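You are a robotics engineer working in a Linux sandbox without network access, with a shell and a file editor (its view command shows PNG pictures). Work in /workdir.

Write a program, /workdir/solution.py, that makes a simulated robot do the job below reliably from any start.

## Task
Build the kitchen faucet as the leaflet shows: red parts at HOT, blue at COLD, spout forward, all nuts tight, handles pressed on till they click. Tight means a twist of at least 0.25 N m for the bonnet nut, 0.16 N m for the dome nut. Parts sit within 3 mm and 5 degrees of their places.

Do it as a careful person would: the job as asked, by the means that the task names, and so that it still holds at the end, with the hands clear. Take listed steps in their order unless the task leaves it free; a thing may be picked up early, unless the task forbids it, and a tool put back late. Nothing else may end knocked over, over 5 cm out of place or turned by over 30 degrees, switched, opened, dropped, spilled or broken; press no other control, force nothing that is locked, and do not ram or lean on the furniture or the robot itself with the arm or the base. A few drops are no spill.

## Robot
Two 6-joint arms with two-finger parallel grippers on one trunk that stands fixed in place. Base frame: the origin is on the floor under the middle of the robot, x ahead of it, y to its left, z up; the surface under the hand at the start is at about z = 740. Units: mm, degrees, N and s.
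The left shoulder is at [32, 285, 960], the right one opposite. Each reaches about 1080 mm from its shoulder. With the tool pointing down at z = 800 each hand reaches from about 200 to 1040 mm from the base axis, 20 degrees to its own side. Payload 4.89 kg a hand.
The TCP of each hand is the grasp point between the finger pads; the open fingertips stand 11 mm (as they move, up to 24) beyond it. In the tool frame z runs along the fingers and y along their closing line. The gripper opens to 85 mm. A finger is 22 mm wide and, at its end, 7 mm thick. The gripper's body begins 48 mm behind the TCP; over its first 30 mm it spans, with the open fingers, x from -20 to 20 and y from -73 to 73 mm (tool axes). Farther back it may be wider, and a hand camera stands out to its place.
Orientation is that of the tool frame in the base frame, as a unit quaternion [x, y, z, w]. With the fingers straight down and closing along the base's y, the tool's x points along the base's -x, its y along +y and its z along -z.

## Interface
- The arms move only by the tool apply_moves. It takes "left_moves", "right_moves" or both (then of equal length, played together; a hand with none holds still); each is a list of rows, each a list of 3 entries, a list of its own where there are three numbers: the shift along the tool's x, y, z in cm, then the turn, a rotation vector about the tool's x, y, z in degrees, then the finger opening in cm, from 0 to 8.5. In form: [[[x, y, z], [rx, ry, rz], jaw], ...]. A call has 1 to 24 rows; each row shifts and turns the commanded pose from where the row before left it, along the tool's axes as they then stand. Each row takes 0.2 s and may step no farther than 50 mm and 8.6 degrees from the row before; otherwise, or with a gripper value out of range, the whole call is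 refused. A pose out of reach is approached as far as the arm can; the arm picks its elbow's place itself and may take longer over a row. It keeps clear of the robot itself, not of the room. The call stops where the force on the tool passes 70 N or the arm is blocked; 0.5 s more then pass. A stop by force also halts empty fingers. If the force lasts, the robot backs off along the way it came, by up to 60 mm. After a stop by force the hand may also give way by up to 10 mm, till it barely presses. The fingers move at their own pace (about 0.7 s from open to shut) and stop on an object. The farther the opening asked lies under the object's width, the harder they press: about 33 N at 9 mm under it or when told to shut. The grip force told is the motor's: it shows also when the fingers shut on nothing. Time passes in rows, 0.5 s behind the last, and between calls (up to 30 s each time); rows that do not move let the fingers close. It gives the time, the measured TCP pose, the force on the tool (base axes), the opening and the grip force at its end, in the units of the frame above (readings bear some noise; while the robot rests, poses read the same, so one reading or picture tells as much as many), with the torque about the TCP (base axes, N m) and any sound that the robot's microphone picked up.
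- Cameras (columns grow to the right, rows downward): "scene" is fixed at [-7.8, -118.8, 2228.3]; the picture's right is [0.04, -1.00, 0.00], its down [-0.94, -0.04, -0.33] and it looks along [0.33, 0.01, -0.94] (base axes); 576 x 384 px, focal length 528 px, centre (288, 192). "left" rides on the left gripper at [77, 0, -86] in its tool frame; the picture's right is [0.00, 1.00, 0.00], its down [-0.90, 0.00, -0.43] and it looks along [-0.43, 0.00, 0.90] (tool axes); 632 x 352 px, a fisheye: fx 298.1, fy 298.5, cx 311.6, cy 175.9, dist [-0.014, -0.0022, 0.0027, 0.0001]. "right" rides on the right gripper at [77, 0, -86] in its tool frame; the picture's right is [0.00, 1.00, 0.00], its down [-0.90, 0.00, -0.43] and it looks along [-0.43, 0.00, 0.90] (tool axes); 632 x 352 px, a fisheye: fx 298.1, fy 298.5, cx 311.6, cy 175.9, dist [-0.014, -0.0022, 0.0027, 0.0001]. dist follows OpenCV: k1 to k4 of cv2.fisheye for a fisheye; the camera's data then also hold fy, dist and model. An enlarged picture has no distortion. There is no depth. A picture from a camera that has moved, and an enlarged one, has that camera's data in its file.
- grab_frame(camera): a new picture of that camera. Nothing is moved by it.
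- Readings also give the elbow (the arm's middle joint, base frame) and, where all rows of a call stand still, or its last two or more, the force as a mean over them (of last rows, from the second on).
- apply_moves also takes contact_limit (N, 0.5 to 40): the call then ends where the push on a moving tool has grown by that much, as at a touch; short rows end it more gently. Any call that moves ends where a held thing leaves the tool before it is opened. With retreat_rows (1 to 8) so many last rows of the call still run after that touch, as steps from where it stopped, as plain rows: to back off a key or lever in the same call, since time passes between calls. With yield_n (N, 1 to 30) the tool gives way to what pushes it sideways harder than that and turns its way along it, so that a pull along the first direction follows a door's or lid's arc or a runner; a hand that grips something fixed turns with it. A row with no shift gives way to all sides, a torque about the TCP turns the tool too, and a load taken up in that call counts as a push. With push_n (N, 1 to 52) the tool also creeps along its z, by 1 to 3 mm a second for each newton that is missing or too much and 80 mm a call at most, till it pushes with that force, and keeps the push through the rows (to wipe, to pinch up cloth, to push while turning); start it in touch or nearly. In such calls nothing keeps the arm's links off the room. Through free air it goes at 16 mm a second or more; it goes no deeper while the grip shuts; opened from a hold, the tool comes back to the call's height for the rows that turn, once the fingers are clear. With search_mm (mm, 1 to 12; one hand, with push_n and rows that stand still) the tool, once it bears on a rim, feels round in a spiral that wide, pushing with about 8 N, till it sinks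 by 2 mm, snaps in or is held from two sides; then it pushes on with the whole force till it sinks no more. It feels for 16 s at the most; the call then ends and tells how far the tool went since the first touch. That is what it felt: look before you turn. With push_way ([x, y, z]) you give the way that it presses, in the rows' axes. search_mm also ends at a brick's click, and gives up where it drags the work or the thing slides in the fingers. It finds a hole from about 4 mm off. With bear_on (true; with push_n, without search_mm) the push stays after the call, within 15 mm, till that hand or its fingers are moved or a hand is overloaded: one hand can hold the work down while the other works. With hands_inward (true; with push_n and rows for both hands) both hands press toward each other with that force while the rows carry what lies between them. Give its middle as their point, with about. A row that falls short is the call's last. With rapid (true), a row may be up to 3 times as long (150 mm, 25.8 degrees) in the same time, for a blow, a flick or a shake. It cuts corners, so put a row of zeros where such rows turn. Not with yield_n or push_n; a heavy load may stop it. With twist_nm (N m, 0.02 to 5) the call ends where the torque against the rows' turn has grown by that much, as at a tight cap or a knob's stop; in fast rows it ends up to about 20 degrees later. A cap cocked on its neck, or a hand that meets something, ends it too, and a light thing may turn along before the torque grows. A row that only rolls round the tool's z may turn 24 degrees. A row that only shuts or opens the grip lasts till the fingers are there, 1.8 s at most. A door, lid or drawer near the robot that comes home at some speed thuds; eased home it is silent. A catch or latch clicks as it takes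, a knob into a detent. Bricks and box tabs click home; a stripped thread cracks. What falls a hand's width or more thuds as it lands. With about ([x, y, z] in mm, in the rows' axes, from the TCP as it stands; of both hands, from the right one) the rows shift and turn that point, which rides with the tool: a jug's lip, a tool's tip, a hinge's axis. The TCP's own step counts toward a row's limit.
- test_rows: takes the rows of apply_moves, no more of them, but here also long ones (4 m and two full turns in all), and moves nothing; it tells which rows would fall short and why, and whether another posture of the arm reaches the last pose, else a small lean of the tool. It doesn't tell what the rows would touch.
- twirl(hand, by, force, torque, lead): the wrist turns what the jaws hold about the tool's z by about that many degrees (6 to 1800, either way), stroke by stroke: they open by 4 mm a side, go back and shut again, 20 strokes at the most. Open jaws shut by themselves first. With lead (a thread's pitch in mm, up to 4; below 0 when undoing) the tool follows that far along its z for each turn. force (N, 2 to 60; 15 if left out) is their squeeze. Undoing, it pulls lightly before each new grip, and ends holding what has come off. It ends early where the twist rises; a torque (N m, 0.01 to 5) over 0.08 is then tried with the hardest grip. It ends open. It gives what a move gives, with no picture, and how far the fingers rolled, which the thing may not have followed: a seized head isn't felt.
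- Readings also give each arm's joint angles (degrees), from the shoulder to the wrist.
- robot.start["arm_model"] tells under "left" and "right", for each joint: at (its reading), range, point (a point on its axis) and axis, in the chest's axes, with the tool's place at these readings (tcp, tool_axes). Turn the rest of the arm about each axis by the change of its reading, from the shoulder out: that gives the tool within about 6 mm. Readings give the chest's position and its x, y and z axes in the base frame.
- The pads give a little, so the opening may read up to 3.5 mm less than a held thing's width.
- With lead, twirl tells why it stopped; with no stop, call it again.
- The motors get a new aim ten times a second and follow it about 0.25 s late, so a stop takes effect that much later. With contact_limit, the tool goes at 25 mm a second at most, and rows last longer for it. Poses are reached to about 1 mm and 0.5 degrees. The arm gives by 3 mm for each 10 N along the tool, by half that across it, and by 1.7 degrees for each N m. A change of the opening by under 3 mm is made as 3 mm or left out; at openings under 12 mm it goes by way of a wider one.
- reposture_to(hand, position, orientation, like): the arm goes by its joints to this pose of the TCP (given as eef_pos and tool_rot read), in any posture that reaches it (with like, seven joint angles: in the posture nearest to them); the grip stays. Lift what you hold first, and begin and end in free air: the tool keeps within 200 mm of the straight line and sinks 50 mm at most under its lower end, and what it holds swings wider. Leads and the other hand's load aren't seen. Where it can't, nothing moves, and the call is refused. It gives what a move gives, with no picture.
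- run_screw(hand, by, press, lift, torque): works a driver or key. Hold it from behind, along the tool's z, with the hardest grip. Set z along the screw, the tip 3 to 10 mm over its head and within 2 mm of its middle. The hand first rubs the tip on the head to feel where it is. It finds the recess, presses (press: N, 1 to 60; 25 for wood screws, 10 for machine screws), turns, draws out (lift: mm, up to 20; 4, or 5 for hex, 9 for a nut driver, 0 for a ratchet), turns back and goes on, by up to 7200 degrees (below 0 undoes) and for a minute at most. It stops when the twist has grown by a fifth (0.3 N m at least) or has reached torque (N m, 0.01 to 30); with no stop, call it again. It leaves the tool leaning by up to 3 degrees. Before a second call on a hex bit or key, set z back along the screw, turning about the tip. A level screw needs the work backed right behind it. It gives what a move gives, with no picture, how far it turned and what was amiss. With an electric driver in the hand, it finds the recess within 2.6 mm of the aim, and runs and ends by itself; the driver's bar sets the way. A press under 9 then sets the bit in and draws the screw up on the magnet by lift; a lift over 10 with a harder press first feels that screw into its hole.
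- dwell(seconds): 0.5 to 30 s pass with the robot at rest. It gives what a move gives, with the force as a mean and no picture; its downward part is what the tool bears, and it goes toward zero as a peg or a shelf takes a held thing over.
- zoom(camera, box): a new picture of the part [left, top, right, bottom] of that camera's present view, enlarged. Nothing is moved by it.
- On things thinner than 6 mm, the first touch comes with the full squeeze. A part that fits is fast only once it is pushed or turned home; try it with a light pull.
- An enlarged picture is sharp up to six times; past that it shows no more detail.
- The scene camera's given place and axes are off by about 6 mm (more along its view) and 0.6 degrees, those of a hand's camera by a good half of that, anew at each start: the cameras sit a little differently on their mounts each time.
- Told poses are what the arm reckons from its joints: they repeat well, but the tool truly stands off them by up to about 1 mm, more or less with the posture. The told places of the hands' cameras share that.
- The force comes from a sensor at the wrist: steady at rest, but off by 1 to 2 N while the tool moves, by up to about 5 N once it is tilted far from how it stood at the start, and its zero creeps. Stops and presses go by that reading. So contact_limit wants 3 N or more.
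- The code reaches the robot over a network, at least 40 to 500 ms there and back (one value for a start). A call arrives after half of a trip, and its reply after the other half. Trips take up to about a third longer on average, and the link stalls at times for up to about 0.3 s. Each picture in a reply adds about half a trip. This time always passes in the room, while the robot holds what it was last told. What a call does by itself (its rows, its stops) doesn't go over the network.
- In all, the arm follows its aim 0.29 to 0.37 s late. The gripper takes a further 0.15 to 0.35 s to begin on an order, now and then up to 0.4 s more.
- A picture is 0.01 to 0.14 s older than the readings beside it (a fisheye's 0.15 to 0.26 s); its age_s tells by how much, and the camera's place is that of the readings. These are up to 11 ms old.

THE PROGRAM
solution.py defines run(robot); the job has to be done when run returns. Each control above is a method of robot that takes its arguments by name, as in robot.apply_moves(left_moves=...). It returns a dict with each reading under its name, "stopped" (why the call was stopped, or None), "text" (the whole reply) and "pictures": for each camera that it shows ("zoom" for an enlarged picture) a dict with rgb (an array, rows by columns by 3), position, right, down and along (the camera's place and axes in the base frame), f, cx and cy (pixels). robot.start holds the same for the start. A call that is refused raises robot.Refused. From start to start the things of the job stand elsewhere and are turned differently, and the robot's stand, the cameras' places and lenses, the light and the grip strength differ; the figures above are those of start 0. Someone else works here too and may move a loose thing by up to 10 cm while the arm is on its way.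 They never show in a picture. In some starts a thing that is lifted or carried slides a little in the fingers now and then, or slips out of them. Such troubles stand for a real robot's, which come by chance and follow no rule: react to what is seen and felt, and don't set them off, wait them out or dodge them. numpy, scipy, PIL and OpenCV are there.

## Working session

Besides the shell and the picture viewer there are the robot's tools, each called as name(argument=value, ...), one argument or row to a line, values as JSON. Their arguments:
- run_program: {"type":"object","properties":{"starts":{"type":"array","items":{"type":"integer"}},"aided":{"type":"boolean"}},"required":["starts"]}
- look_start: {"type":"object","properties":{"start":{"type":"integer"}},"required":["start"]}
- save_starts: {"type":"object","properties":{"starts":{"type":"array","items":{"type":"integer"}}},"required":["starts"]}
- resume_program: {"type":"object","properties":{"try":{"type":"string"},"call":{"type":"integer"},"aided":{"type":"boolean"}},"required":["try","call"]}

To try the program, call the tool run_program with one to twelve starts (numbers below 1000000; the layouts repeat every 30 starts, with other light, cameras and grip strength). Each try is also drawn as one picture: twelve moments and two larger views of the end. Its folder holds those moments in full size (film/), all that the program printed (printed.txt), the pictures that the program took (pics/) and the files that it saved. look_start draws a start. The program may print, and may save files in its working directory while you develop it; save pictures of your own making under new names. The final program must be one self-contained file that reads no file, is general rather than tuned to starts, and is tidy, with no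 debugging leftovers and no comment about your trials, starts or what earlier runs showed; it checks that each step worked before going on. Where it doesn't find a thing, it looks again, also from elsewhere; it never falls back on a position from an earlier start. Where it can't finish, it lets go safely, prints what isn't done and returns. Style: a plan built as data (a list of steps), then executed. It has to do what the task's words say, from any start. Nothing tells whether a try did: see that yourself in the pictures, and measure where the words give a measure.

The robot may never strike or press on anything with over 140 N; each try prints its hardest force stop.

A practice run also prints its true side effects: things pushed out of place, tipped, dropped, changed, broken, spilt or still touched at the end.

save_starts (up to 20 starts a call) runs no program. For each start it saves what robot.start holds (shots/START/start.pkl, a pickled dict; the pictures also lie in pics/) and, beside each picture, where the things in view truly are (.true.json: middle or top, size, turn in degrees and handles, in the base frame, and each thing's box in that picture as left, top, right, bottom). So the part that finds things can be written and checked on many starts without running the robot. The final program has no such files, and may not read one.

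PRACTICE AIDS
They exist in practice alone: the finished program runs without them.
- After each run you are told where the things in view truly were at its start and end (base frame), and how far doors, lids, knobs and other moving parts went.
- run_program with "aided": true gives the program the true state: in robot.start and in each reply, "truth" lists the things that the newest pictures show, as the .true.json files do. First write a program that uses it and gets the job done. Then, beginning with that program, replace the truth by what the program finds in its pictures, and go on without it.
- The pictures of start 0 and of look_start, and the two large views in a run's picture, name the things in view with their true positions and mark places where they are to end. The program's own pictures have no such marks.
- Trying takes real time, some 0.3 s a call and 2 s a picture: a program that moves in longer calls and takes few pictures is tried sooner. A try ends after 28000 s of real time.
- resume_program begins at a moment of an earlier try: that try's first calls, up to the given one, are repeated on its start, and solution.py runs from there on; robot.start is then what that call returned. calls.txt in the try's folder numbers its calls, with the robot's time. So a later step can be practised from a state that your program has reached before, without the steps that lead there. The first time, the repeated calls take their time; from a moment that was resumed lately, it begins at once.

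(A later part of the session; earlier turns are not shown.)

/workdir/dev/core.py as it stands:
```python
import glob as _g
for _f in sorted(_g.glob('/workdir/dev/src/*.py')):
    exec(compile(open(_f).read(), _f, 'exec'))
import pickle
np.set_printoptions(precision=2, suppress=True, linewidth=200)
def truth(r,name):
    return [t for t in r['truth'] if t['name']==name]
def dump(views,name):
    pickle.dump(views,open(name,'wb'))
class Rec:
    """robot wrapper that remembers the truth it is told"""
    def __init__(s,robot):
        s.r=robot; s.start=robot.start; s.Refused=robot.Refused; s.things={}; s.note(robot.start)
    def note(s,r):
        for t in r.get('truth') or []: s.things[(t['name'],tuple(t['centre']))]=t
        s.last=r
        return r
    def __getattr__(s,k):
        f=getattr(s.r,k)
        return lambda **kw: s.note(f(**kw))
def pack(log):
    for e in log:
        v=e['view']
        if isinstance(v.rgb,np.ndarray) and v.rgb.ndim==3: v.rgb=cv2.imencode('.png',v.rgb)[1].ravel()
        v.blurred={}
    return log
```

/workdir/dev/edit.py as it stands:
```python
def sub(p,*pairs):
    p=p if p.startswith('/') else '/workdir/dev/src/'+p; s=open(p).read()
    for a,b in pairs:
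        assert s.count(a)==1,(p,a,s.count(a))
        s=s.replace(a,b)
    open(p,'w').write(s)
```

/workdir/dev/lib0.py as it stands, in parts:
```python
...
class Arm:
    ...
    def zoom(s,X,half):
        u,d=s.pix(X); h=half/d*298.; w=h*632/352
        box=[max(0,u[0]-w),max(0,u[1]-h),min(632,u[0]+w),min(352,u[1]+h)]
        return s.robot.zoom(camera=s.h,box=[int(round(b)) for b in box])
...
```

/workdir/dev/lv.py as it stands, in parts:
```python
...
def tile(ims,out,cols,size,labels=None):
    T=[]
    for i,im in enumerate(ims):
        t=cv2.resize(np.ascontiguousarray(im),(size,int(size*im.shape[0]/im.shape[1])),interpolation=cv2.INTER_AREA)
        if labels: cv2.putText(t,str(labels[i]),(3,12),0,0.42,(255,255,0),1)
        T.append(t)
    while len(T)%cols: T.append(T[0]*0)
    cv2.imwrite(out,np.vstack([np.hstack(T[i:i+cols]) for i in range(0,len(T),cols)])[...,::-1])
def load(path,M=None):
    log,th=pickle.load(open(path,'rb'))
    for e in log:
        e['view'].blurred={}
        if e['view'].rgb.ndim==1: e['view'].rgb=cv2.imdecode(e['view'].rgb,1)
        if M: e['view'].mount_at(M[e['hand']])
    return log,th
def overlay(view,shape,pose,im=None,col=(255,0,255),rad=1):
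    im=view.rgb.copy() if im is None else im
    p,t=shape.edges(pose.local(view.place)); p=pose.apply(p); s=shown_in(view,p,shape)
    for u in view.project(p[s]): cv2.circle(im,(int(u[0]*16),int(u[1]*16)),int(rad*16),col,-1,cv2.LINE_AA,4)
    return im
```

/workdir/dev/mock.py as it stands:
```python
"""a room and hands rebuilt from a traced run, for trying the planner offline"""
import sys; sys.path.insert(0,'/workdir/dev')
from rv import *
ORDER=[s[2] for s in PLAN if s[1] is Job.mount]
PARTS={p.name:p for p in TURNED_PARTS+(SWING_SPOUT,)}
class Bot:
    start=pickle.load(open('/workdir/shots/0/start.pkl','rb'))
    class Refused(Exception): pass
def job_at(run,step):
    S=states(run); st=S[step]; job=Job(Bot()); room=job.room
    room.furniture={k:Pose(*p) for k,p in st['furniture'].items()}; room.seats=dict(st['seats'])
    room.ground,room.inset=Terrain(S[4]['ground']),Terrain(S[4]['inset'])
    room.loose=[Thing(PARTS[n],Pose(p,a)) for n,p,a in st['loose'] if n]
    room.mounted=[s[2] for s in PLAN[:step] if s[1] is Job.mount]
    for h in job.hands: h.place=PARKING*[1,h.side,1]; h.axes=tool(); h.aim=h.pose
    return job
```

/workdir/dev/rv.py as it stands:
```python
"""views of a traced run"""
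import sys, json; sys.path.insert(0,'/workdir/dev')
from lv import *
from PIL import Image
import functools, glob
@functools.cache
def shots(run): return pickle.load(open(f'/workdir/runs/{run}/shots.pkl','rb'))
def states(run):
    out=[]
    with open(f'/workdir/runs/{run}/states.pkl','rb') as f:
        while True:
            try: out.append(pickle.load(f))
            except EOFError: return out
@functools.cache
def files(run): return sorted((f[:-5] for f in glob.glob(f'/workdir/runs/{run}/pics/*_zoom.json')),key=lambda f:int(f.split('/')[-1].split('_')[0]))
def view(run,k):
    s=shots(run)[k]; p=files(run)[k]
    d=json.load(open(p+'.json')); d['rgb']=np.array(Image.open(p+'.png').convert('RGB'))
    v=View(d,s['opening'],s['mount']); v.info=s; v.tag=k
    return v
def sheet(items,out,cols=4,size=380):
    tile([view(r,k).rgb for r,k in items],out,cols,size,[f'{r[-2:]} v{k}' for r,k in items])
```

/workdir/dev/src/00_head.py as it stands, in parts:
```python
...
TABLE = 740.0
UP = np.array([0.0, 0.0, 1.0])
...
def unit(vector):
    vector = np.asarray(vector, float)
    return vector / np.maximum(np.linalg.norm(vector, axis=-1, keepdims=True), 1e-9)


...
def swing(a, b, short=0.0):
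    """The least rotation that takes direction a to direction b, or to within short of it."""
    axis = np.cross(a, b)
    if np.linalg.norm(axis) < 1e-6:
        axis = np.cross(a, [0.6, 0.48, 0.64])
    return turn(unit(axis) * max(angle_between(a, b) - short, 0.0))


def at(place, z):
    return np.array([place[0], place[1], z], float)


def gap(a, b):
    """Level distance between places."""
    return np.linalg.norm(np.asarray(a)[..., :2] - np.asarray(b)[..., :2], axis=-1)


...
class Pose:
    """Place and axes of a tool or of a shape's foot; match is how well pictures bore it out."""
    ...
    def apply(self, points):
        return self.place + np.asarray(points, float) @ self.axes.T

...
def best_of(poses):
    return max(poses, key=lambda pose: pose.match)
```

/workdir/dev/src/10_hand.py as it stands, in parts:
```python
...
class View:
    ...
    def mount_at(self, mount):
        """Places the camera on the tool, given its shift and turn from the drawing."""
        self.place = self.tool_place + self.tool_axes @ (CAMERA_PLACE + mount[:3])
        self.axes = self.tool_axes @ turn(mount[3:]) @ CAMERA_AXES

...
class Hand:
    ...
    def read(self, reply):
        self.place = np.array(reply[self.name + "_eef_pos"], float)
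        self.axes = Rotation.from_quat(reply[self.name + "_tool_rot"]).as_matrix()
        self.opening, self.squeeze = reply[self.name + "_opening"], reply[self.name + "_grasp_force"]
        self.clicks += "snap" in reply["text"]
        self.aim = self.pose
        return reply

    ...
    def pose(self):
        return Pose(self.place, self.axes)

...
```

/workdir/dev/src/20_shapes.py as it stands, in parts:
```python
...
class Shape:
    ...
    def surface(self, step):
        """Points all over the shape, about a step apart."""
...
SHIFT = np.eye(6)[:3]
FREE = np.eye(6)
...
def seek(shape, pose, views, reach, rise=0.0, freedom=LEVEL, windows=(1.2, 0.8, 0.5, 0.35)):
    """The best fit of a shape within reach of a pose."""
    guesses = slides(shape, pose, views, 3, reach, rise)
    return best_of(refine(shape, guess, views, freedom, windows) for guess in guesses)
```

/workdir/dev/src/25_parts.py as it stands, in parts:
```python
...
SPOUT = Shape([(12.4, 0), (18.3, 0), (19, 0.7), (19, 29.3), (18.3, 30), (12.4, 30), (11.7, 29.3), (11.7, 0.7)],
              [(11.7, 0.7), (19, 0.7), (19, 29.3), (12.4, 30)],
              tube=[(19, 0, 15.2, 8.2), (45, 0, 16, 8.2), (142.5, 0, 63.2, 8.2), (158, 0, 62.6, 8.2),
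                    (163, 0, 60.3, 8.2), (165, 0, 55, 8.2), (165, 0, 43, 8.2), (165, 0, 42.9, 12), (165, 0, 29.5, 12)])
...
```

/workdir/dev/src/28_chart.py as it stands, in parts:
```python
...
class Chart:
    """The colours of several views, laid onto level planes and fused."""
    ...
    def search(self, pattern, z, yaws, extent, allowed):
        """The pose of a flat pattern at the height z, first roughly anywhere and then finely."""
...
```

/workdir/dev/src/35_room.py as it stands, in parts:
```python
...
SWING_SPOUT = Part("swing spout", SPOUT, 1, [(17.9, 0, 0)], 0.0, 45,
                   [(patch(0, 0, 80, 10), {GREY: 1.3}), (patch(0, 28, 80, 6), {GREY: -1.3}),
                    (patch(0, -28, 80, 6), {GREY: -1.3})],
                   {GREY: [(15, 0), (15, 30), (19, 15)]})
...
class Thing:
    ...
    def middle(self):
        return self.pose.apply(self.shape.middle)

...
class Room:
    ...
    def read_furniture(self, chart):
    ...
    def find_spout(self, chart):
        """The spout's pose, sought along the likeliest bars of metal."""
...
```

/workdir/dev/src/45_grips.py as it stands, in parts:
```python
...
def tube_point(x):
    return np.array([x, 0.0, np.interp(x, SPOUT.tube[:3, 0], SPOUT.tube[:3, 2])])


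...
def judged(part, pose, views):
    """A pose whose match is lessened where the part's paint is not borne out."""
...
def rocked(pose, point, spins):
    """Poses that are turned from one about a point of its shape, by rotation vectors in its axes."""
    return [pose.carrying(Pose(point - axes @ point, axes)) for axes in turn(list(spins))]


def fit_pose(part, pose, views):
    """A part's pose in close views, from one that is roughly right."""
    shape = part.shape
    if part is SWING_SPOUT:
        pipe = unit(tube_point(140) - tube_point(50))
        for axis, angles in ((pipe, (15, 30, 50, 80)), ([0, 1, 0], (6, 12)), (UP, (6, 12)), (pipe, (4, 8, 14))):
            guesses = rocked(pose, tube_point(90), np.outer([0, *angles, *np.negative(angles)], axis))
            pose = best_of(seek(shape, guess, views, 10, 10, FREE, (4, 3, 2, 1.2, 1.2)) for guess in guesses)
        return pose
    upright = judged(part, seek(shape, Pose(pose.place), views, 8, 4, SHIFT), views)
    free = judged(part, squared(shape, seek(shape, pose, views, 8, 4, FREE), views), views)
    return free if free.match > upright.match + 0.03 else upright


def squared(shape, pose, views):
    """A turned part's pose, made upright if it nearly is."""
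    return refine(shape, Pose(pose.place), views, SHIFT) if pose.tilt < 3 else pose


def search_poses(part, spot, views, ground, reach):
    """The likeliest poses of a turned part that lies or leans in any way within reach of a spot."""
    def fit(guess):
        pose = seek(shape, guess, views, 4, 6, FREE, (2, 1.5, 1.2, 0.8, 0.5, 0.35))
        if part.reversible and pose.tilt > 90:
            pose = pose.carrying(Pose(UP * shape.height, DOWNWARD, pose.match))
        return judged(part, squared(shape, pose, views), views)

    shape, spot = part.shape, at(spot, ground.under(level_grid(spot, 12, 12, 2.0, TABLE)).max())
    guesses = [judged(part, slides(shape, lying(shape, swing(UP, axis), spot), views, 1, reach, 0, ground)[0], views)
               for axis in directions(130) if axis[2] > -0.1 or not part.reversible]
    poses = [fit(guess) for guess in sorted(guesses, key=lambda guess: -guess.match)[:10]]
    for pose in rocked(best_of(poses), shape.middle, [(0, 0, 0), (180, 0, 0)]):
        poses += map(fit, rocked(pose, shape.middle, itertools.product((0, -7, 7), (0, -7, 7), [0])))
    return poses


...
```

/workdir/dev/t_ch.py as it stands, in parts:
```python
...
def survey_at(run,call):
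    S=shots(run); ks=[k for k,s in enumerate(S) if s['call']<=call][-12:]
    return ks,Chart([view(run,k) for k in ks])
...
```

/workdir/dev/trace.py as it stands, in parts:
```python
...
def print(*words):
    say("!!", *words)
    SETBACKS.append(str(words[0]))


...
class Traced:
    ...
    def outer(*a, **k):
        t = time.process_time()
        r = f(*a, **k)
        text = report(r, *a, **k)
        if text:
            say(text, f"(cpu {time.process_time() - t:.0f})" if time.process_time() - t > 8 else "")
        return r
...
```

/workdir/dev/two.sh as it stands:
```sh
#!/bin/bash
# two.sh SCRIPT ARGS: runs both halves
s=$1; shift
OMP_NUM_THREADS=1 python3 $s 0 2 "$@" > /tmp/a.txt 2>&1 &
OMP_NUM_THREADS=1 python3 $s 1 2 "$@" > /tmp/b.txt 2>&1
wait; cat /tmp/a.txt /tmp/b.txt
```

```bash
cd /workdir; python3 - <<'E'
import sys; sys.path.insert(0,'/workdir/dev')
from edit import sub
sub('45_grips.py',('''for guess in guesses)
        return pose
    upright =''','''for guess in guesses)
        return settled(pose)
    upright ='''),
('''def squared(shape, pose, views):''','''def settled(pose):
    """The spout's pose, with both its ends just on the table if they nearly are."""
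    points, far = pose.apply(SPOUT.surface(3.0)), SPOUT.surface(3.0)[:, 0] > SPOUT.middle[0]
    hub, outlet = (end[end[:, 2].argmin()] for end in (points[~far], points[far]))
    if max(abs(hub[2] - TABLE), abs(outlet[2] - TABLE)) > 6:
        return pose
    rotation = swing(outlet - hub, at(outlet - hub, 0))
    return Pose(at(hub, TABLE) + rotation @ (pose.place - hub), rotation @ pose.axes, pose.match)


def squared(shape, pose, views):'''))
E
cat dev/src/00_head.py | sed -n 20,140p; grep -n "c51[0-9]\]\|c5[56][0-9]\]" runs/034_start25/log.txt | cut -c1-330; grep -m2 "chart body" runs/034_start25/log.txt | cut -c1-220
```

```text
TABLE = 740.0
UP = np.array([0.0, 0.0, 1.0])
DOWNWARD = np.diag([-1.0, 1.0, -1.0])


class Setback(Exception):
    """Something did not work out; the step may be tried again."""


# ---------------------------------------------------------------- geometry

def turn(vector):
    """Rotation matrix of a rotation vector."""
    return Rotation.from_rotvec(np.asarray(vector, float), degrees=True).as_matrix()


def turn_of(matrix):
    return Rotation.from_matrix(matrix).as_rotvec(degrees=True)


def unit(vector):
    vector = np.asarray(vector, float)
    return vector / np.maximum(np.linalg.norm(vector, axis=-1, keepdims=True), 1e-9)


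def wrap(angle):
    return (angle + 180.0) % 360.0 - 180.0


def heading(vector):
    return np.degrees(np.arctan2(vector[..., 1], vector[..., 0]))


def angle_between(a, b):
    return np.degrees(np.arccos(np.clip(np.sum(unit(a) * unit(b), -1), -1.0, 1.0)))


def swing(a, b, short=0.0):
    """The least rotation that takes direction a to direction b, or to within short of it."""
    axis = np.cross(a, b)
    if np.linalg.norm(axis) < 1e-6:
        axis = np.cross(a, [0.6, 0.48, 0.64])
    return turn(unit(axis) * max(angle_between(a, b) - short, 0.0))


def at(place, z):
    return np.array([place[0], place[1], z], float)


def gap(a, b):
    """Level distance between places."""
    return np.linalg.norm(np.asarray(a)[..., :2] - np.asarray(b)[..., :2], axis=-1)


def ramp(values, start, end):
    return np.clip((values - start) / (end - start), 0.0, 1.0)


def subdivided(line, step):
    """The points of a line, with more between them so that none is over a step from the next."""
    pieces = [np.linspace(a, b, int(np.linalg.norm(b - a) / step) + 1, endpoint=False) for a, b in zip(line, line[1:])]
    return np.vstack(pieces + [line[-1:]])


def circle_points(circles, count):
    """Points round circles (radius, height) about the z axis."""
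    angles = np.linspace(0, 2 * np.pi, count, endpoint=False)
    return np.vstack([np.stack(np.broadcast_arrays(r * np.cos(angles), r * np.sin(angles), z), -1) for r, z in circles])


def level_grid(middle, half_x, half_y, step, z, yaw=0.0):
    """Points of a level rectangle, rows along its x and columns along its y."""
    x, y = np.meshgrid(np.arange(-half_x, half_x + 1e-6, step), np.arange(-half_y, half_y + 1e-6, step),
                       indexing="ij")
    return at(middle, z) + np.stack([x, y, np.zeros_like(x)], -1) @ turn(UP * yaw).T


def tool(yaw=0.0, lean=0.0):
    """Tool axes with the fingers down; a lean swings their tips away from the camera's side."""
    return turn(UP * yaw) @ turn([0.0, -lean, 0.0]) @ DOWNWARD


def yaw_of(axes):
    """How far tool axes are turned about the vertical, whatever their lean."""
    x, z = axes[..., 0], axes[..., 2]
    return heading(-x - x[..., 2:] * (z - UP) / np.maximum(1 - z[..., 2:], 1e-6))


@dataclass
class Pose:
    """Place and axes of a tool or of a shape's foot; match is how well pictures bore it out."""
    place: np.ndarray
    axes: np.ndarray = field(default_factory=lambda: np.eye(3))
    match: float = 0.0

    @property
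    def axis(self):
        return self.axes[:, 2]

    @property
    def tilt(self):
        return angle_between(self.axis, UP)

    @property
    def sure(self):
        return self.match > 0.55

    @property
    def inverse(self):
        return self.relative(Pose(np.zeros(3)))

    def apply(self, points):
        return self.place + np.asarray(points, float) @ self.axes.T

    def local(self, points):
        return (points - self.place) @ self.axes

    def carrying(self, inner):
        """A pose that is given in this one's axes, in the base frame."""
        return Pose(self.apply(inner.place), self.axes @ inner.axes, inner.match)
180:[900s c510]    sits? [704.2 -82.  789.9] tilt 0.0 m 0.82 raw 0.82 v147,148 
181:[900s c510]   sits True true [704.0, -82.0, 792.0] tilt 0 
182:[900s c510] == clear the way for the spout
183:[900s c510] == mount the swing spout at POST
184:[909s c516]    fit [ 829.3 -590.4  741.7] tilt 12.5 m 0.20 v149,150 (cpu 11)
185:[909s c516]   inspect [ 829.3 -590.4  741.7] tilt 12.5 m 0.20 true [815.0, -511.0, 755.0] tilt 97 (cpu 11)
186:[965s c554]   chart body[704. -80.]1.06 board[440. -30.]0.89 rest[ 692. -524.]0.90 leaflet[870. -90.]1.10 | swing_spout[ 832. -598.]0.72 slip_ring[438.   6.]0.98 dome_nut[744. 198.]1.00 
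187:[984s c560]    fit [ 818.  -596.6  763.9] tilt 95.1 m 0.61 v163,164 (cpu 9)
188:[984s c560]   inspect [ 818.  -596.6  763.9] tilt 95.1 m 0.61 true [815.0, -511.0, 755.0] tilt 97 (cpu 10)
189:[1007s c564]   straddle right [ 818.2 -596.9  763. ] tilt 95.3 m 0.61 tool [ 818.6 -510.6  773.9] yaw -85 tilt 38 jaw 25 v165 
190:[1008s c566]   grasp open 18.0 held [-69.8   4.7  53.6] m 0.24 slant 62 able ['left', 'right'] (cpu 36)
[44s c38]   chart body[704. -80.]1.04 board[440. -30.]0.80 rest[ 690. -524.]0.89 leaflet[868. -88.]1.10 | swing_spout[ 835. -598.]0.74 hot_handle[ 466. -364.]1.11 cold_handle[540. 166.]1.20 bonnet_nut[682. 168.]0.97 bonn
[132s c89]   chart body[704. -80.]1.06 board[440. -30.]0.86 rest[ 692. -524.]0.90 leaflet[872. -88.]1.10 | swing_spout[ 835. -597.]0.74 hot_handle[ 466. -360.]1.16 cold_handle[542. 168.]1.20 bonnet_nut[684. 168.]0.99 bon
```

```bash
cd /workdir; cat dev/lv.py | head -50; python3 - <<'E'
import sys; sys.path.insert(0,'/workdir/dev')
from rv import *
sheet([('034_start25',k) for k in (149,150,163,164,165,166)],'/tmp/s.png',3,520)
E
```

```text
import sys; sys.path.insert(0,'/workdir/dev')
from core import *
def tile(ims,out,cols,size,labels=None):
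    T=[]
    for i,im in enumerate(ims):
        t=cv2.resize(np.ascontiguousarray(im),(size,int(size*im.shape[0]/im.shape[1])),interpolation=cv2.INTER_AREA)
        if labels: cv2.putText(t,str(labels[i]),(3,12),0,0.42,(255,255,0),1)
        T.append(t)
    while len(T)%cols: T.append(T[0]*0)
    cv2.imwrite(out,np.vstack([np.hstack(T[i:i+cols]) for i in range(0,len(T),cols)])[...,::-1])
def load(path,M=None):
    log,th=pickle.load(open(path,'rb'))
    for e in log:
        e['view'].blurred={}
        if e['view'].rgb.ndim==1: e['view'].rgb=cv2.imdecode(e['view'].rgb,1)
        if M: e['view'].mount_at(M[e['hand']])
    return log,th
def overlay(view,shape,pose,im=None,col=(255,0,255),rad=1):
    im=view.rgb.copy() if im is None else im
    p,t=shape.edges(pose.local(view.place)); p=pose.apply(p); s=shown_in(view,p,shape)
    for u in view.project(p[s]): cv2.circle(im,(int(u[0]*16),int(u[1]*16)),int(rad*16),col,-1,cv2.LINE_AA,4)
    return im
```

View /tmp/s.png

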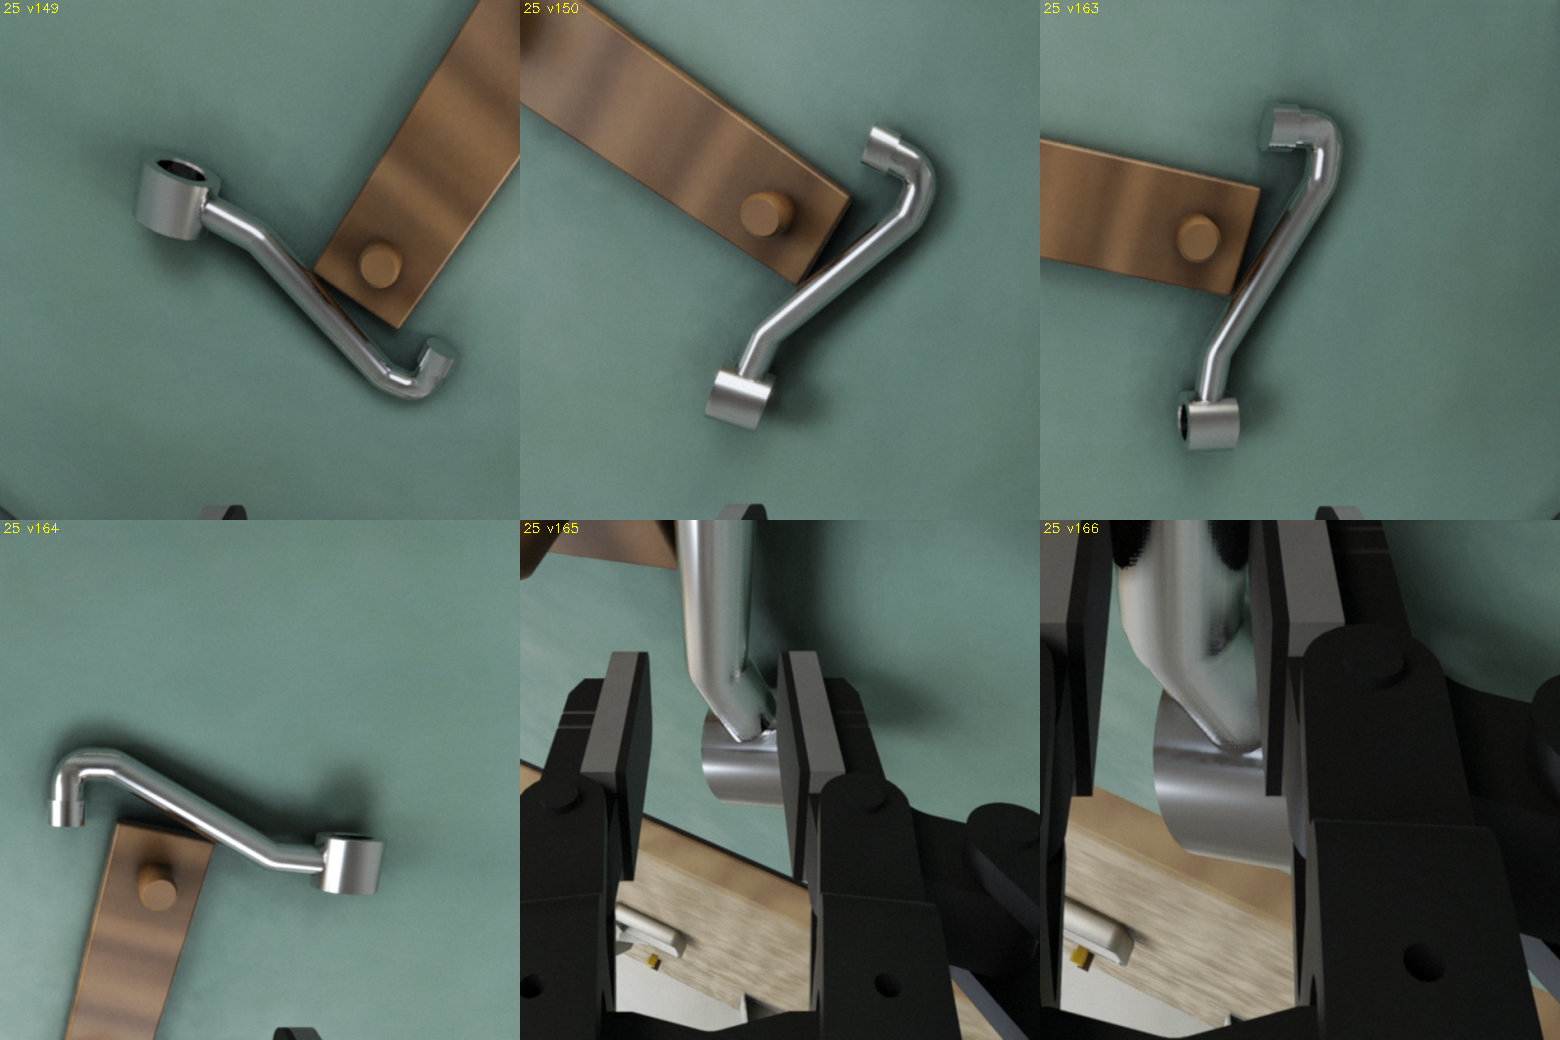

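```bash
cd /workdir; cat dev/t_ch.py | head -30; cat > dev/t_25.py <<'E'
import sys,time; sys.path.insert(0,'/workdir/dev')
from t_ch import *
from lv import overlay,tile
run='034_start25'
views=[view(run,k) for k in range(12)]; m=states(run)[4]['mounts']
for v in views: v.mount_at(m[v.info['hand']=='right'])
ims=[]
for C,ks in ((Chart(views),(149,150)),(survey_at(run,554)[1],(163,164))):
    R=job_at(run,20).room; R.read_furniture(C); g=R.find_spout(C)
    V=[view(run,k) for k in ks]
    p=fit_pose(SWING_SPOUT,g,V)
    print('chart',g.match,g.place,g.axes[:,0],g.axes[:,2],g.apply(SPOUT.middle)); print('fit',p.match,p.place,p.axes[:,0],p.axes[:,2],p.apply(SPOUT.middle))
    for v in V: ims.append(overlay(v,SPOUT,p,overlay(v,SPOUT,g,col=(255,255,0))))
tile(ims,'/tmp/s.png',2,640)
E
python3 dev/t_25.py
```

```text
"""t_ch.py RUN CALL STEP: the chart of the survey that ended at a call"""
import sys; sys.path.insert(0,'/workdir/dev')
from mock import *
np.set_printoptions(precision=1,suppress=True,linewidth=200)
def survey_at(run,call):
    S=shots(run); ks=[k for k,s in enumerate(S) if s['call']<=call][-12:]
    return ks,Chart([view(run,k) for k in ks])
if __name__=='__main__':
    run,call,step=sys.argv[1],int(sys.argv[2]),int(sys.argv[3])
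    ks,C=survey_at(run,call); j=job_at(run,step); j.room.read_furniture(C); j.room.read_parts(C)
    print(ks,[(t.part and t.part.name,t.pose.place) for t in j.room.loose])
    grid=level_grid([600,0],500,898,2.5,TABLE+6)
    col=C.colours(grid)
    img=np.dstack([col[...,GREY],col[...,GREEN],col[...,BLACK]+0.5*col[...,WOOD]+col[...,BLUE]])
    img=(np.clip(img,0,1)*255).astype(np.uint8)
    ok=(j.room.inset.under(grid)>14).astype(np.uint8)
    img[cv2.morphologyEx(ok,cv2.MORPH_GRADIENT,np.ones((3,3)))>0]=255
    top=img[::-1,::-1]
    p=np.array([float(a) for a in sys.argv[4:7]])
    V=sorted(C.views,key=lambda v:gap(v.place,p))[:3]
    crops=[cv2.resize(cv2.getRectSubPix(v.rgb,(160,160),tuple(map(float,v.project(p)))),(240,240)) for v in V]
    Image.fromarray(np.vstack([top[:,:719],np.hstack(crops)[:,:719]])).save('/tmp/ch.png')
chart 0.7386616108287059 [ 834.7 -596.9  732.2] [-0.3  0.9 -0.2] [0.1 0.2 1. ] [ 815.9 -510.8  755.8]
fit 0.19742455786926028 [ 829.3 -590.4  741.7] [-0.4  0.9  0.1] [0.2 0.  1. ] [ 800.7 -515.1  784.6]
chart 0.7193892431205361 [ 832.4 -598.3  732.7] [-0.3  1.  -0.2] [0.1 0.2 1. ] [ 815.7 -511.7  756.2]
fit 0.6143785895436726 [ 818.1 -596.9  761.4] [-0.5  0.9 -0. ] [ 0.9  0.4 -0.1] [ 815.6 -505.9  755.1]
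```

View /tmp/s.png

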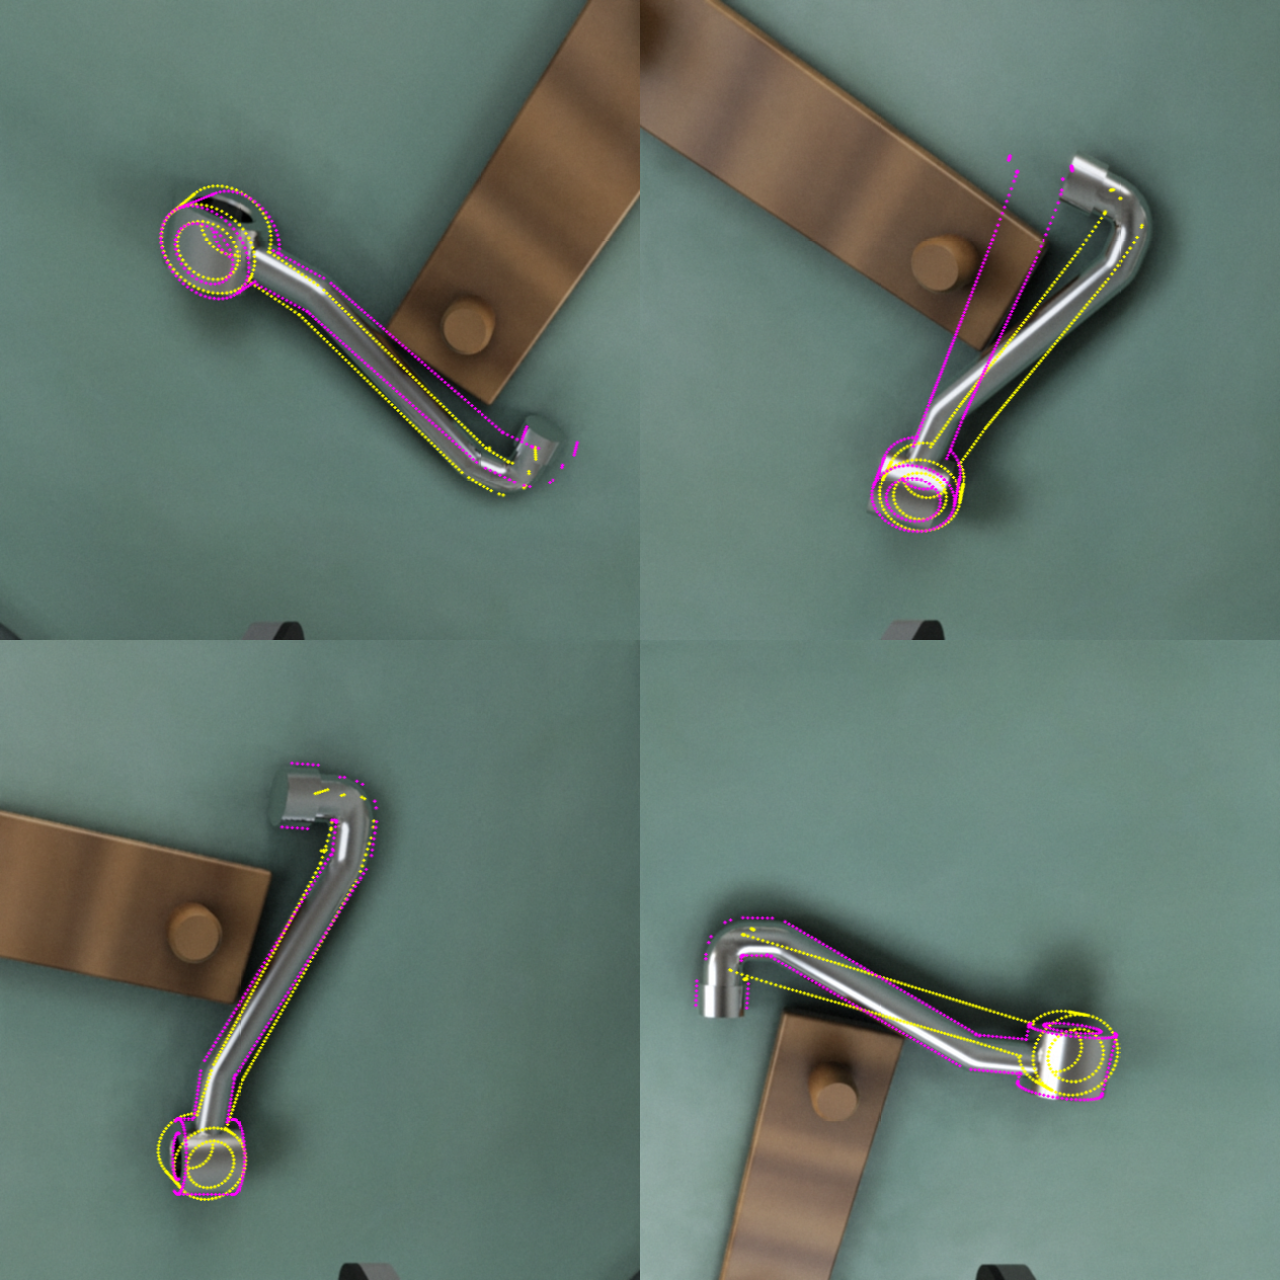

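```bash
cd /workdir; cat > dev/mk_sp.py <<'E'
"""mk_sp.py PART PARTS: caches the chart's guess for every logged first close look at a spout"""
import sys,re,time,os; sys.path.insert(0,'/workdir/dev')
from t_ch import *
cases=[]
for d in sorted(glob.glob('/workdir/runs/02[4-9]_*/pics')+glob.glob('/workdir/runs/03[014-9]_*/pics')):
    run=d.split('/')[-2]; step=-1; last=None; seen=set()
    if not os.path.exists(f'/workdir/runs/{run}/log.txt') or not glob.glob(d+'/*zoom.png'): continue
    for l in open(f'/workdir/runs/{run}/log.txt').read().split('\n'):
        if '] == ' in l: step+=1
        c=re.match(r'\[\d+s c(\d+)',l)
        if '  chart ' in l and 3<=step<=20: last=(int(c[1]),step)
        m=re.search(r'inspect (.*) tilt ([\d.]+) m ([\d.]+) true \[([^\]]*)\] tilt (\d+)',l)
        if m and step==20 and last:
            true=np.array(eval(m[4])); S=shots(run); k=[i for i,s in enumerate(S) if s['call']<=int(c[1])][-2]
            if gap(S[k]['point'],true)<40:
                cases.append((run,*last,int(c[1]),true,int(m[5]),float(m[2]),float(m[3]),k)); last=None
out=[]
for run,call,step,c2,true,tilt,t0,m0,k in cases[int(sys.argv[1])::int(sys.argv[2])]:
    if step==3:
        views=[view(run,k) for k in range(12)]; m=states(run)[4]['mounts']
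        for v in views: v.mount_at(m[v.info['hand']=='right'])
        C=Chart(views)
    else: C=survey_at(run,call)[1]
    R=job_at(run,max(step,4)).room; R.read_furniture(C); g=R.find_spout(C)
    out.append(dict(run=run,call=c2,true=true,tilt=tilt,t0=t0,m0=m0,k=k,guess=(g.place,g.axes,g.match)))
pickle.dump(out,open(f'/tmp/sp{sys.argv[1]}.pkl','wb')); print(len(out))
E
cat > dev/t_sp6.py <<'E'
import sys,time; sys.path.insert(0,'/workdir/dev')
from t_ch import *
T=time.process_time(); C=pickle.load(open(f'/tmp/sp{sys.argv[1]}.pkl','rb')); ms=[]
for c in C:
    V=[view(c['run'],c['k']+i) for i in (0,1)]; g=Pose(*c['guess'])
    p=fit_pose(SWING_SPOUT,g,V); d=p.apply(SPOUT.middle)-c['true']; ms.append(p.match)
    if p.match<0.85 or np.abs(d).max()>3 or abs(p.tilt-c['tilt'])>4 or len(sys.argv)>3:
        print(c['run'],c['call'],f"m{p.match:.2f}/{c['m0']:.2f}",d.round().astype(int),f"tilt {p.tilt:.0f} true {c['tilt']} guess {g.tilt:.0f}",flush=True)
print(len(C),'mean',round(np.mean(ms),3),'cpu each',round((time.process_time()-T)/len(C),1))
E
time dev/two.sh dev/mk_sp.py
```

```text
63
62
real	6m27.839s
user	12m1.744s
sys	0m3.869s
```

```bash
cd /workdir; nproc; time dev/two.sh dev/t_sp6.py
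```

```text
2
Still running in the background as job /tmp/bash_jobs.1000/fb71a69300ff (pid 7905).
```

```bash
cat /tmp/bash_jobs.1000/fb71a69300ff/stdout /tmp/bash_jobs.1000/fb71a69300ff/stderr
```

```text
2
024_start60 584 m0.89/0.78 [ 0 -5 -1] tilt 17 true 17 guess 16
024_start62 626 m1.01/0.76 [-3  0  1] tilt 11 true 12 guess 6
024_start63 682 m1.06/0.74 [1 3 1] tilt 11 true 12 guess 15
024_start66 578 m0.75/0.58 [4 2 3] tilt 84 true 90 guess 89
024_start66 684 m0.96/0.69 [ 4 -3 -4] tilt 89 true 90 guess 96
024_start66 812 m0.89/0.54 [ 3 -3 -4] tilt 88 true 90 guess 105
024_start66 900 m0.83/0.57 [ 3 -3 -3] tilt 88 true 90 guess 90
024_start66 1032 m0.67/0.48 [ 1 -1 -4] tilt 86 true 90 guess 89
024_start72 569 m1.08/0.80 [ 4  2 -2] tilt 12 true 12 guess 27
025_start68 514 m0.82/0.67 [-4 -1  3] tilt 5 true 7 guess 3
025_start69 755 m0.86/0.70 [-4  2  0] tilt 92 true 90 guess 62
025_start70 586 m0.74/0.60 [-3 -4  1] tilt 11 true 12 guess 14
025_start96 596 m0.92/0.76 [4 3 0] tilt 90 true 90 guess 88
026_start126 523 m0.92/0.75 [ 3  0 -5] tilt 90 true 90 guess 104
026_start126 648 m0.74/0.58 [ 2 -4 -6] tilt 90 true 90 guess 102
026_start126 782 m0.86/0.70 [ 1 -3  1] tilt 89 true 90 guess 82
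026_start76 632 m1.05/0.84 [ 2 -3  1] tilt 11 true 12 guess 12
026_start78 631 m1.00/0.78 [ 1  3 -3] tilt 102 true 105 guess 113
026_start78 762 m0.91/0.75 [3 1 1] tilt 90 true 90 guess 84
026_start99 558 m0.69/0.46 [-4  1  0] tilt 98 true 96 guess 126
027_start107 830 m1.08/1.09 [-4  0  1] tilt 11 true 12 guess 6
027_start107 966 m0.87/0.90 [-3  0 -4] tilt 90 true 90 guess 75
027_start90 898 m1.07/0.31 [-2  4 -3] tilt 28 true 28 guess 26
027_start93 733 m0.87/0.88 [-2 -3  0] tilt 15 true 17 guess 19
027_start93 981 m0.75/0.33 [-2  4 -5] tilt 87 true 91 guess 115
028_start120 1305 m0.83/0.25 [-1  2 -5] tilt 90 true 90 guess 67
028_start120 1420 m0.39/0.36 [ 17 -10   3] tilt 79 true 90 guess 14
028_start121 715 m1.04/1.04 [-2 -1 -3] tilt 18 true 17 guess 26
028_start121 891 m1.03/0.99 [0 4 0] tilt 88 true 90 guess 53
028_start122 906 m0.83/0.81 [-2  1  0] tilt 92 true 90 guess 97
028_start123 1424 m1.00/1.00 [-2  3 -3] tilt 93 true 95 guess 97
028_start125 888 m0.91/0.91 [-2 -3  1] tilt 16 true 17 guess 15
028_start125 1027 m0.44/0.36 [ 77 -79 -11] tilt 77 true 178 guess 79
029_start131 879 m0.35/0.35 [-16   4  -2] tilt 107 true 24 guess 174
029_start131 997 m0.27/0.27 [  6   0 -34] tilt 116 true 24 guess 165
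029_start131 1134 m0.39/0.39 [  8   5 -13] tilt 131 true 24 guess 44
029_start134 589 m1.01/1.01 [-4  1 -2] tilt 18 true 17 guess 27
029_start158 1074 m0.93/0.93 [-4  0  0] tilt 5 true 7 guess 9
030_start137 511 m1.05/1.05 [-4  1  1] tilt 11 true 12 guess 9
030_start139 612 m0.99/0.99 [ 3 -3 -2] tilt 17 true 17 guess 17
030_start151 518 m1.05/1.05 [-3 -2 -3] tilt 18 true 17 guess 19
030_start153 718 m0.89/0.89 [-3 -3  1] tilt 15 true 17 guess 16
031_start155 1035 m0.85/0.85 [-2 -3  0] tilt 16 true 17 guess 18
031_start159 1070 m0.47/0.47 [ 10   8 -19] tilt 30 true 1 guess 37
031_start160 706 m0.96/0.96 [-1 -4  1] tilt 11 true 12 guess 15
031_start161 833 m1.14/1.14 [-3  0  0] tilt 24 true 24 guess 8
031_start162 1192 m1.04/1.04 [3 2 1] tilt 11 true 12 guess 19
031_start164 1058 m0.89/0.89 [-4  0 -2] tilt 18 true 17 guess 18
034_start25 560 m0.61/0.61 [1 5 0] tilt 95 true 97 guess 13
034_start27 888 m1.03/1.03 [2 3 1] tilt 12 true 12 guess 8
034_start29 619 m1.02/1.02 [3 2 1] tilt 11 true 12 guess 22
034_start51 529 m0.98/0.98 [-3 -3 -4] tilt 89 true 90 guess 106
034_start54 833 m1.01/1.01 [ 4  0 -4] tilt 89 true 90 guess 111
63 mean 0.882 cpu each 10.1
024_start63 512 m0.91/0.72 [-1 -4  0] tilt 15 true 17 guess 23
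024_start65 564 m0.86/0.76 [-3 -2  1] tilt 16 true 17 guess 19
024_start66 640 m0.92/0.53 [ 4 -3 -4] tilt 89 true 90 guess 90
024_start66 747 m0.83/0.57 [ 3 -3 -4] tilt 88 true 90 guess 78
024_start66 856 m0.90/0.55 [ 3 -3 -3] tilt 87 true 90 guess 88
024_start66 965 m0.89/0.57 [ 3 -3 -3] tilt 87 true 90 guess 95
024_start66 1076 m0.83/0.62 [ 4 -3 -3] tilt 88 true 90 guess 89
025_start67 592 m1.01/0.83 [2 4 0] tilt 4 true 2 guess 9
025_start69 635 m0.70/0.56 [-4  2  0] tilt 93 true 96 guess 76
025_start94 628 m1.02/0.83 [-3  1  1] tilt 6 true 5 guess 10
025_start96 659 m0.93/0.75 [3 3 1] tilt 89 true 90 guess 102
026_start126 586 m1.04/0.84 [ 3  1 -5] tilt 91 true 90 guess 101
026_start126 709 m0.87/0.73 [ 1 -3 -3] tilt 88 true 90 guess 106
026_start74 514 m0.98/0.79 [-3  0 -3] tilt 18 true 17 guess 21
026_start78 559 m1.06/0.85 [ 3  2 -3] tilt 13 true 12 guess 12
026_start78 699 m0.99/0.80 [ 1  3 -4] tilt 102 true 105 guess 116
026_start79 515 m0.94/0.77 [ 4 -3 -3] tilt 17 true 17 guess 17
026_start99 602 m0.81/0.60 [-3  0  0] tilt 98 true 96 guess 123
027_start107 902 m0.86/0.86 [-3  0 -4] tilt 90 true 90 guess 71
027_start90 1029 m1.10/1.10 [-1  4  1] tilt 11 true 12 guess 13
027_start93 802 m0.74/0.27 [-2  3 -4] tilt 86 true 91 guess 102
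028_start120 1236 m0.91/0.90 [ 2 -4 -2] tilt 18 true 17 guess 16
028_start120 1370 m0.83/0.29 [-1  1 -6] tilt 90 true 90 guess 19
028_start121 785 m0.13/0.17 [ 26  82 -12] tilt 27 true 90 guess 27
028_start123 1350 m1.00/1.00 [-1 -3 -3] tilt 17 true 17 guess 21
028_start123 1490 m0.97/0.98 [-2  3 -4] tilt 94 true 95 guess 97
028_start125 957 m0.94/0.19 [-2  2 -4] tilt 176 true 178 guess 165
029_start130 589 m1.03/1.03 [ 0 -4  1] tilt 11 true 12 guess 11
029_start131 835 m0.02/0.02 [  5   7 -18] tilt 54 true 24 guess 37
029_start131 953 m0.29/0.29 [-11  -2 -25] tilt 110 true 24 guess 128
029_start131 1041 m0.36/0.36 [  7   2 -22] tilt 154 true 24 guess 159
029_start131 1178 m1.04/1.04 [-4 -1 -4] tilt 27 true 24 guess 9
029_start135 1477 m0.88/0.38 [-2  1 -4] tilt 87 true 90 guess 115
029_start157 1035 m1.05/1.05 [-2  1 -5] tilt 98 true 96 guess 62
030_start136 631 m1.04/1.04 [ 1 -4  1] tilt 11 true 12 guess 13
030_start138 574 m0.97/0.97 [ 3  3 -3] tilt 13 true 12 guess 11
030_start150 527 m0.94/0.94 [ 1 -4 -3] tilt 18 true 17 guess 15
031_start154 718 m1.00/1.00 [-4  0  3] tilt 6 true 5 guess 10
031_start159 973 m0.89/0.89 [-3  0  0] tilt 95 true 96 guess 76
031_start159 1114 m1.12/1.12 [ 2  3 -1] tilt 2 true 1 guess 13
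031_start160 778 m0.96/0.96 [ 4 -1 -3] tilt 90 true 90 guess 105
031_start161 906 m1.06/1.06 [-5 -3 -2] tilt 16 true 17 guess 17
031_start163 866 m1.05/1.05 [ 5 -1  1] tilt 11 true 12 guess 12
034_start25 516 m0.20/0.20 [-14  -4  30] tilt 12 true 97 guess 13
034_start26 526 m1.04/1.04 [-1  3  2] tilt 12 true 13 guess 19
034_start28 656 m0.89/0.89 [ 0 -3  1] tilt 11 true 12 guess 11
034_start50 528 m1.12/1.12 [-1  3  1] tilt 11 true 12 guess 7
034_start54 703 m0.99/0.99 [ 1  4 -1] tilt 95 true 97 guess 104
62 mean 0.903 cpu each 10.2

real	10m46.951s
user	21m4.365s
sys	0m8.515s
```

```bash
cd /workdir; python3 - <<'E'
import sys; sys.path.insert(0,'/workdir/dev')
from edit import sub
s=open('dev/src/45_grips.py').read()
a=s.index('def fit_pose(part, pose, views):'); b=s.index('def squared(shape, pose, views):')
s=s[:a]+'''def fit_pose(part, pose, views):
    """A part's pose in close views, from one that is roughly right."""
    shape = part.shape
    if part is SWING_SPOUT:
        return settled(fit_spout(pose, views))
    upright = judged(part, seek(shape, Pose(pose.place), views, 8, 4, SHIFT), views)
    free = judged(part, squared(shape, seek(shape, pose, views, 8, 4, FREE), views), views)
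    return free if free.match > upright.match + 0.03 else upright


def fit_spout(guess, views):
    """The spout's pose, sought by rolling a guess about its pipe or, failing that, about the line through its ends."""
    pipe, chord = unit(tube_point(140) - tube_point(50)), unit(SPOUT.tube[-3, :3] - SPOUT.core.middle)
    poses = []
    for rolls in ((pipe, (15, 30, 50, 80)), (chord, (30, 60, 80, 100, 130, 165))):
        pose = guess
        for axis, angles in (rolls, ([0, 1, 0], (6, 12)), (UP, (6, 12)), (pipe, (4, 8, 14))):
            guesses = rocked(pose, tube_point(90), np.outer([0, *angles, *np.negative(angles)], axis))
            pose = best_of(seek(SPOUT, each, views, 10, 10, FREE, (4, 3, 2, 1.2, 1.2)) for each in guesses)
        poses.append(pose)
        if pose.match > 0.8:
            break
    return best_of(poses)


def settled(pose):
    """The spout's pose, with each end that is near the table's level, or under it, just on the table."""
    points, far = pose.apply(SPOUT.surface(3.0)), SPOUT.surface(3.0)[:, 0] > SPOUT.middle[0]
    ends = [end[end[:, 2].argmin()] for end in (points[~far], points[far])]
    hub, outlet = (at(end, TABLE) if end[2] < TABLE + 4 else end for end in ends)
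    rotation = swing(ends[1] - ends[0], outlet - hub)
    return Pose(hub + rotation @ (pose.place - ends[0]), rotation @ pose.axes, pose.match)


'''+s[b:]
open('dev/src/45_grips.py','w').write(s)
E
cat > dev/t_sp6.py <<'E'
import sys,time; sys.path.insert(0,'/workdir/dev')
from t_ch import *
HARD={('024_start66',578),('024_start66',1032),('025_start70',586),('026_start126',648),('026_start99',558),('027_start93',981),('028_start120',1420),('028_start125',1027),('029_start131',879),('029_start131',997),('031_start159',1070),('034_start25',560),('034_start25',516),('025_start69',635),('027_start93',802),('028_start121',785),('029_start131',835),('029_start131',1041),('034_start51',529),('034_start54',833)}
T=time.process_time(); C=sum((pickle.load(open(f'/tmp/sp{k}.pkl','rb')) for k in (0,1)),[]); ms=[]
C=[c for c in C if (c['run'],c['call']) in HARD][int(sys.argv[1])::2]
for c in C:
    V=[view(c['run'],c['k']+i) for i in (0,1)]; g=Pose(*c['guess'])
    p=fit_pose(SWING_SPOUT,g,V); d=p.apply([79,0,36.])-c['true']; ms.append(p.match)
    print(c['run'],c['call'],f"m{p.match:.2f}",d.round().astype(int),f"tilt {p.tilt:.0f} true {c['tilt']} guess {g.tilt:.0f}",flush=True)
print(len(C),'mean',round(np.mean(ms),3),'cpu each',round((time.process_time()-T)/len(C),1))
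E
time dev/two.sh dev/t_sp6.py
```

```text
024_start66 578 m0.76 [0 0 3] tilt 84 true 90 guess 89
025_start70 586 m0.74 [-2  0 -2] tilt 11 true 12 guess 14
026_start99 558 m0.69 [ 1 -1  1] tilt 96 true 96 guess 126
028_start120 1420 m0.96 [ 3 -1 -3] tilt 89 true 90 guess 14
029_start131 879 m0.35 [-21   3   0] tilt 106 true 24 guess 174
031_start159 1070 m0.51 [ 20  26 -29] tilt 8 true 1 guess 37
034_start51 529 m0.98 [1 1 1] tilt 88 true 90 guess 106
025_start69 635 m0.70 [1 1 1] tilt 93 true 96 guess 76
028_start121 785 m0.27 [ 8 73  5] tilt 169 true 90 guess 27
029_start131 1041 m0.36 [ 2  1 -9] tilt 152 true 24 guess 159
10 mean 0.632 cpu each 19.2
024_start66 1032 m0.67 [-2  0  2] tilt 87 true 90 guess 89
026_start126 648 m0.74 [-1  1  1] tilt 89 true 90 guess 102
027_start93 981 m0.77 [ 0 -1 -4] tilt 87 true 91 guess 115
028_start125 1027 m0.44 [ 50 -52   4] tilt 86 true 178 guess 79
029_start131 997 m0.28 [ -1   0 -22] tilt 156 true 24 guess 165
034_start25 560 m0.61 [-1  1  1] tilt 95 true 97 guess 13
034_start54 833 m1.01 [-1  2  1] tilt 89 true 90 guess 111
027_start93 802 m0.74 [ 0 -1 -4] tilt 92 true 91 guess 102
029_start131 835 m0.08 [ 0  2 -8] tilt 167 true 24 guess 37
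034_start25 516 m0.76 [0 0 0] tilt 97 true 97 guess 13
10 mean 0.612 cpu each 19.2
real	3m15.244s
user	6m22.672s
sys	0m2.549s
```

```bash
cd /workdir; grep -n "c8[23][0-9]\]\|c88[0-2]\]" runs/034_start27/log.txt | cut -c1-200; grep -h "sits?" runs/034_*/log.txt | awk '{for(i=1;i<=NF;i++) if($i=="m") print $(i+1)}' | sort -n | head -20 | tr '\n' ' '
```

```text
240:[1392s c820]    watch [564.1  45.2 791.6] tilt 0.3 m 0.85 held [ 0.4 -0.3 23. ] v234 
241:[1392s c820]   lower ok [564.1  45.2 791.6] 
242:[1400s c828]    sits? [564.   45.  787.2] tilt 0.0 m 0.70 raw 0.70 v235,236 
243:[1400s c828]    sits? [564.   44.9 789.4] tilt 6.3 m 0.71 raw 0.71 v235,236 
244:[1405s c834]    fit [563.9  44.9 789.3] tilt 0.0 m 0.72 v237,238 
245:[1405s c834]   inspect [563.9  44.9 789.3] tilt 0.0 m 0.72 true [564.0, 46.0, 792.0] tilt 0 
246:[1405s c834]   sits False true [564.0, 46.0, 792.0] tilt 0 (cpu 8)
247:[1405s c834] !! mount the slip ring at POST: the slip ring does not sit right
249:[1475s c882]    sits? [563.5  45.4 789.1] tilt 0.0 m 0.72 raw 0.72 v251,252 
250:[1475s c882]   sits True true [564.0, 46.0, 792.0] tilt 0 
251:[1475s c882] == clear the way for the spout
252:[1475s c882] == mount the swing spout at POST
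0.00 0.00 0.02 0.03 0.03 0.03 0.04 0.04 0.05 0.08 0.12 0.13 0.27 0.33 0.62 0.62 0.64 0.66 0.68 0.70 
```

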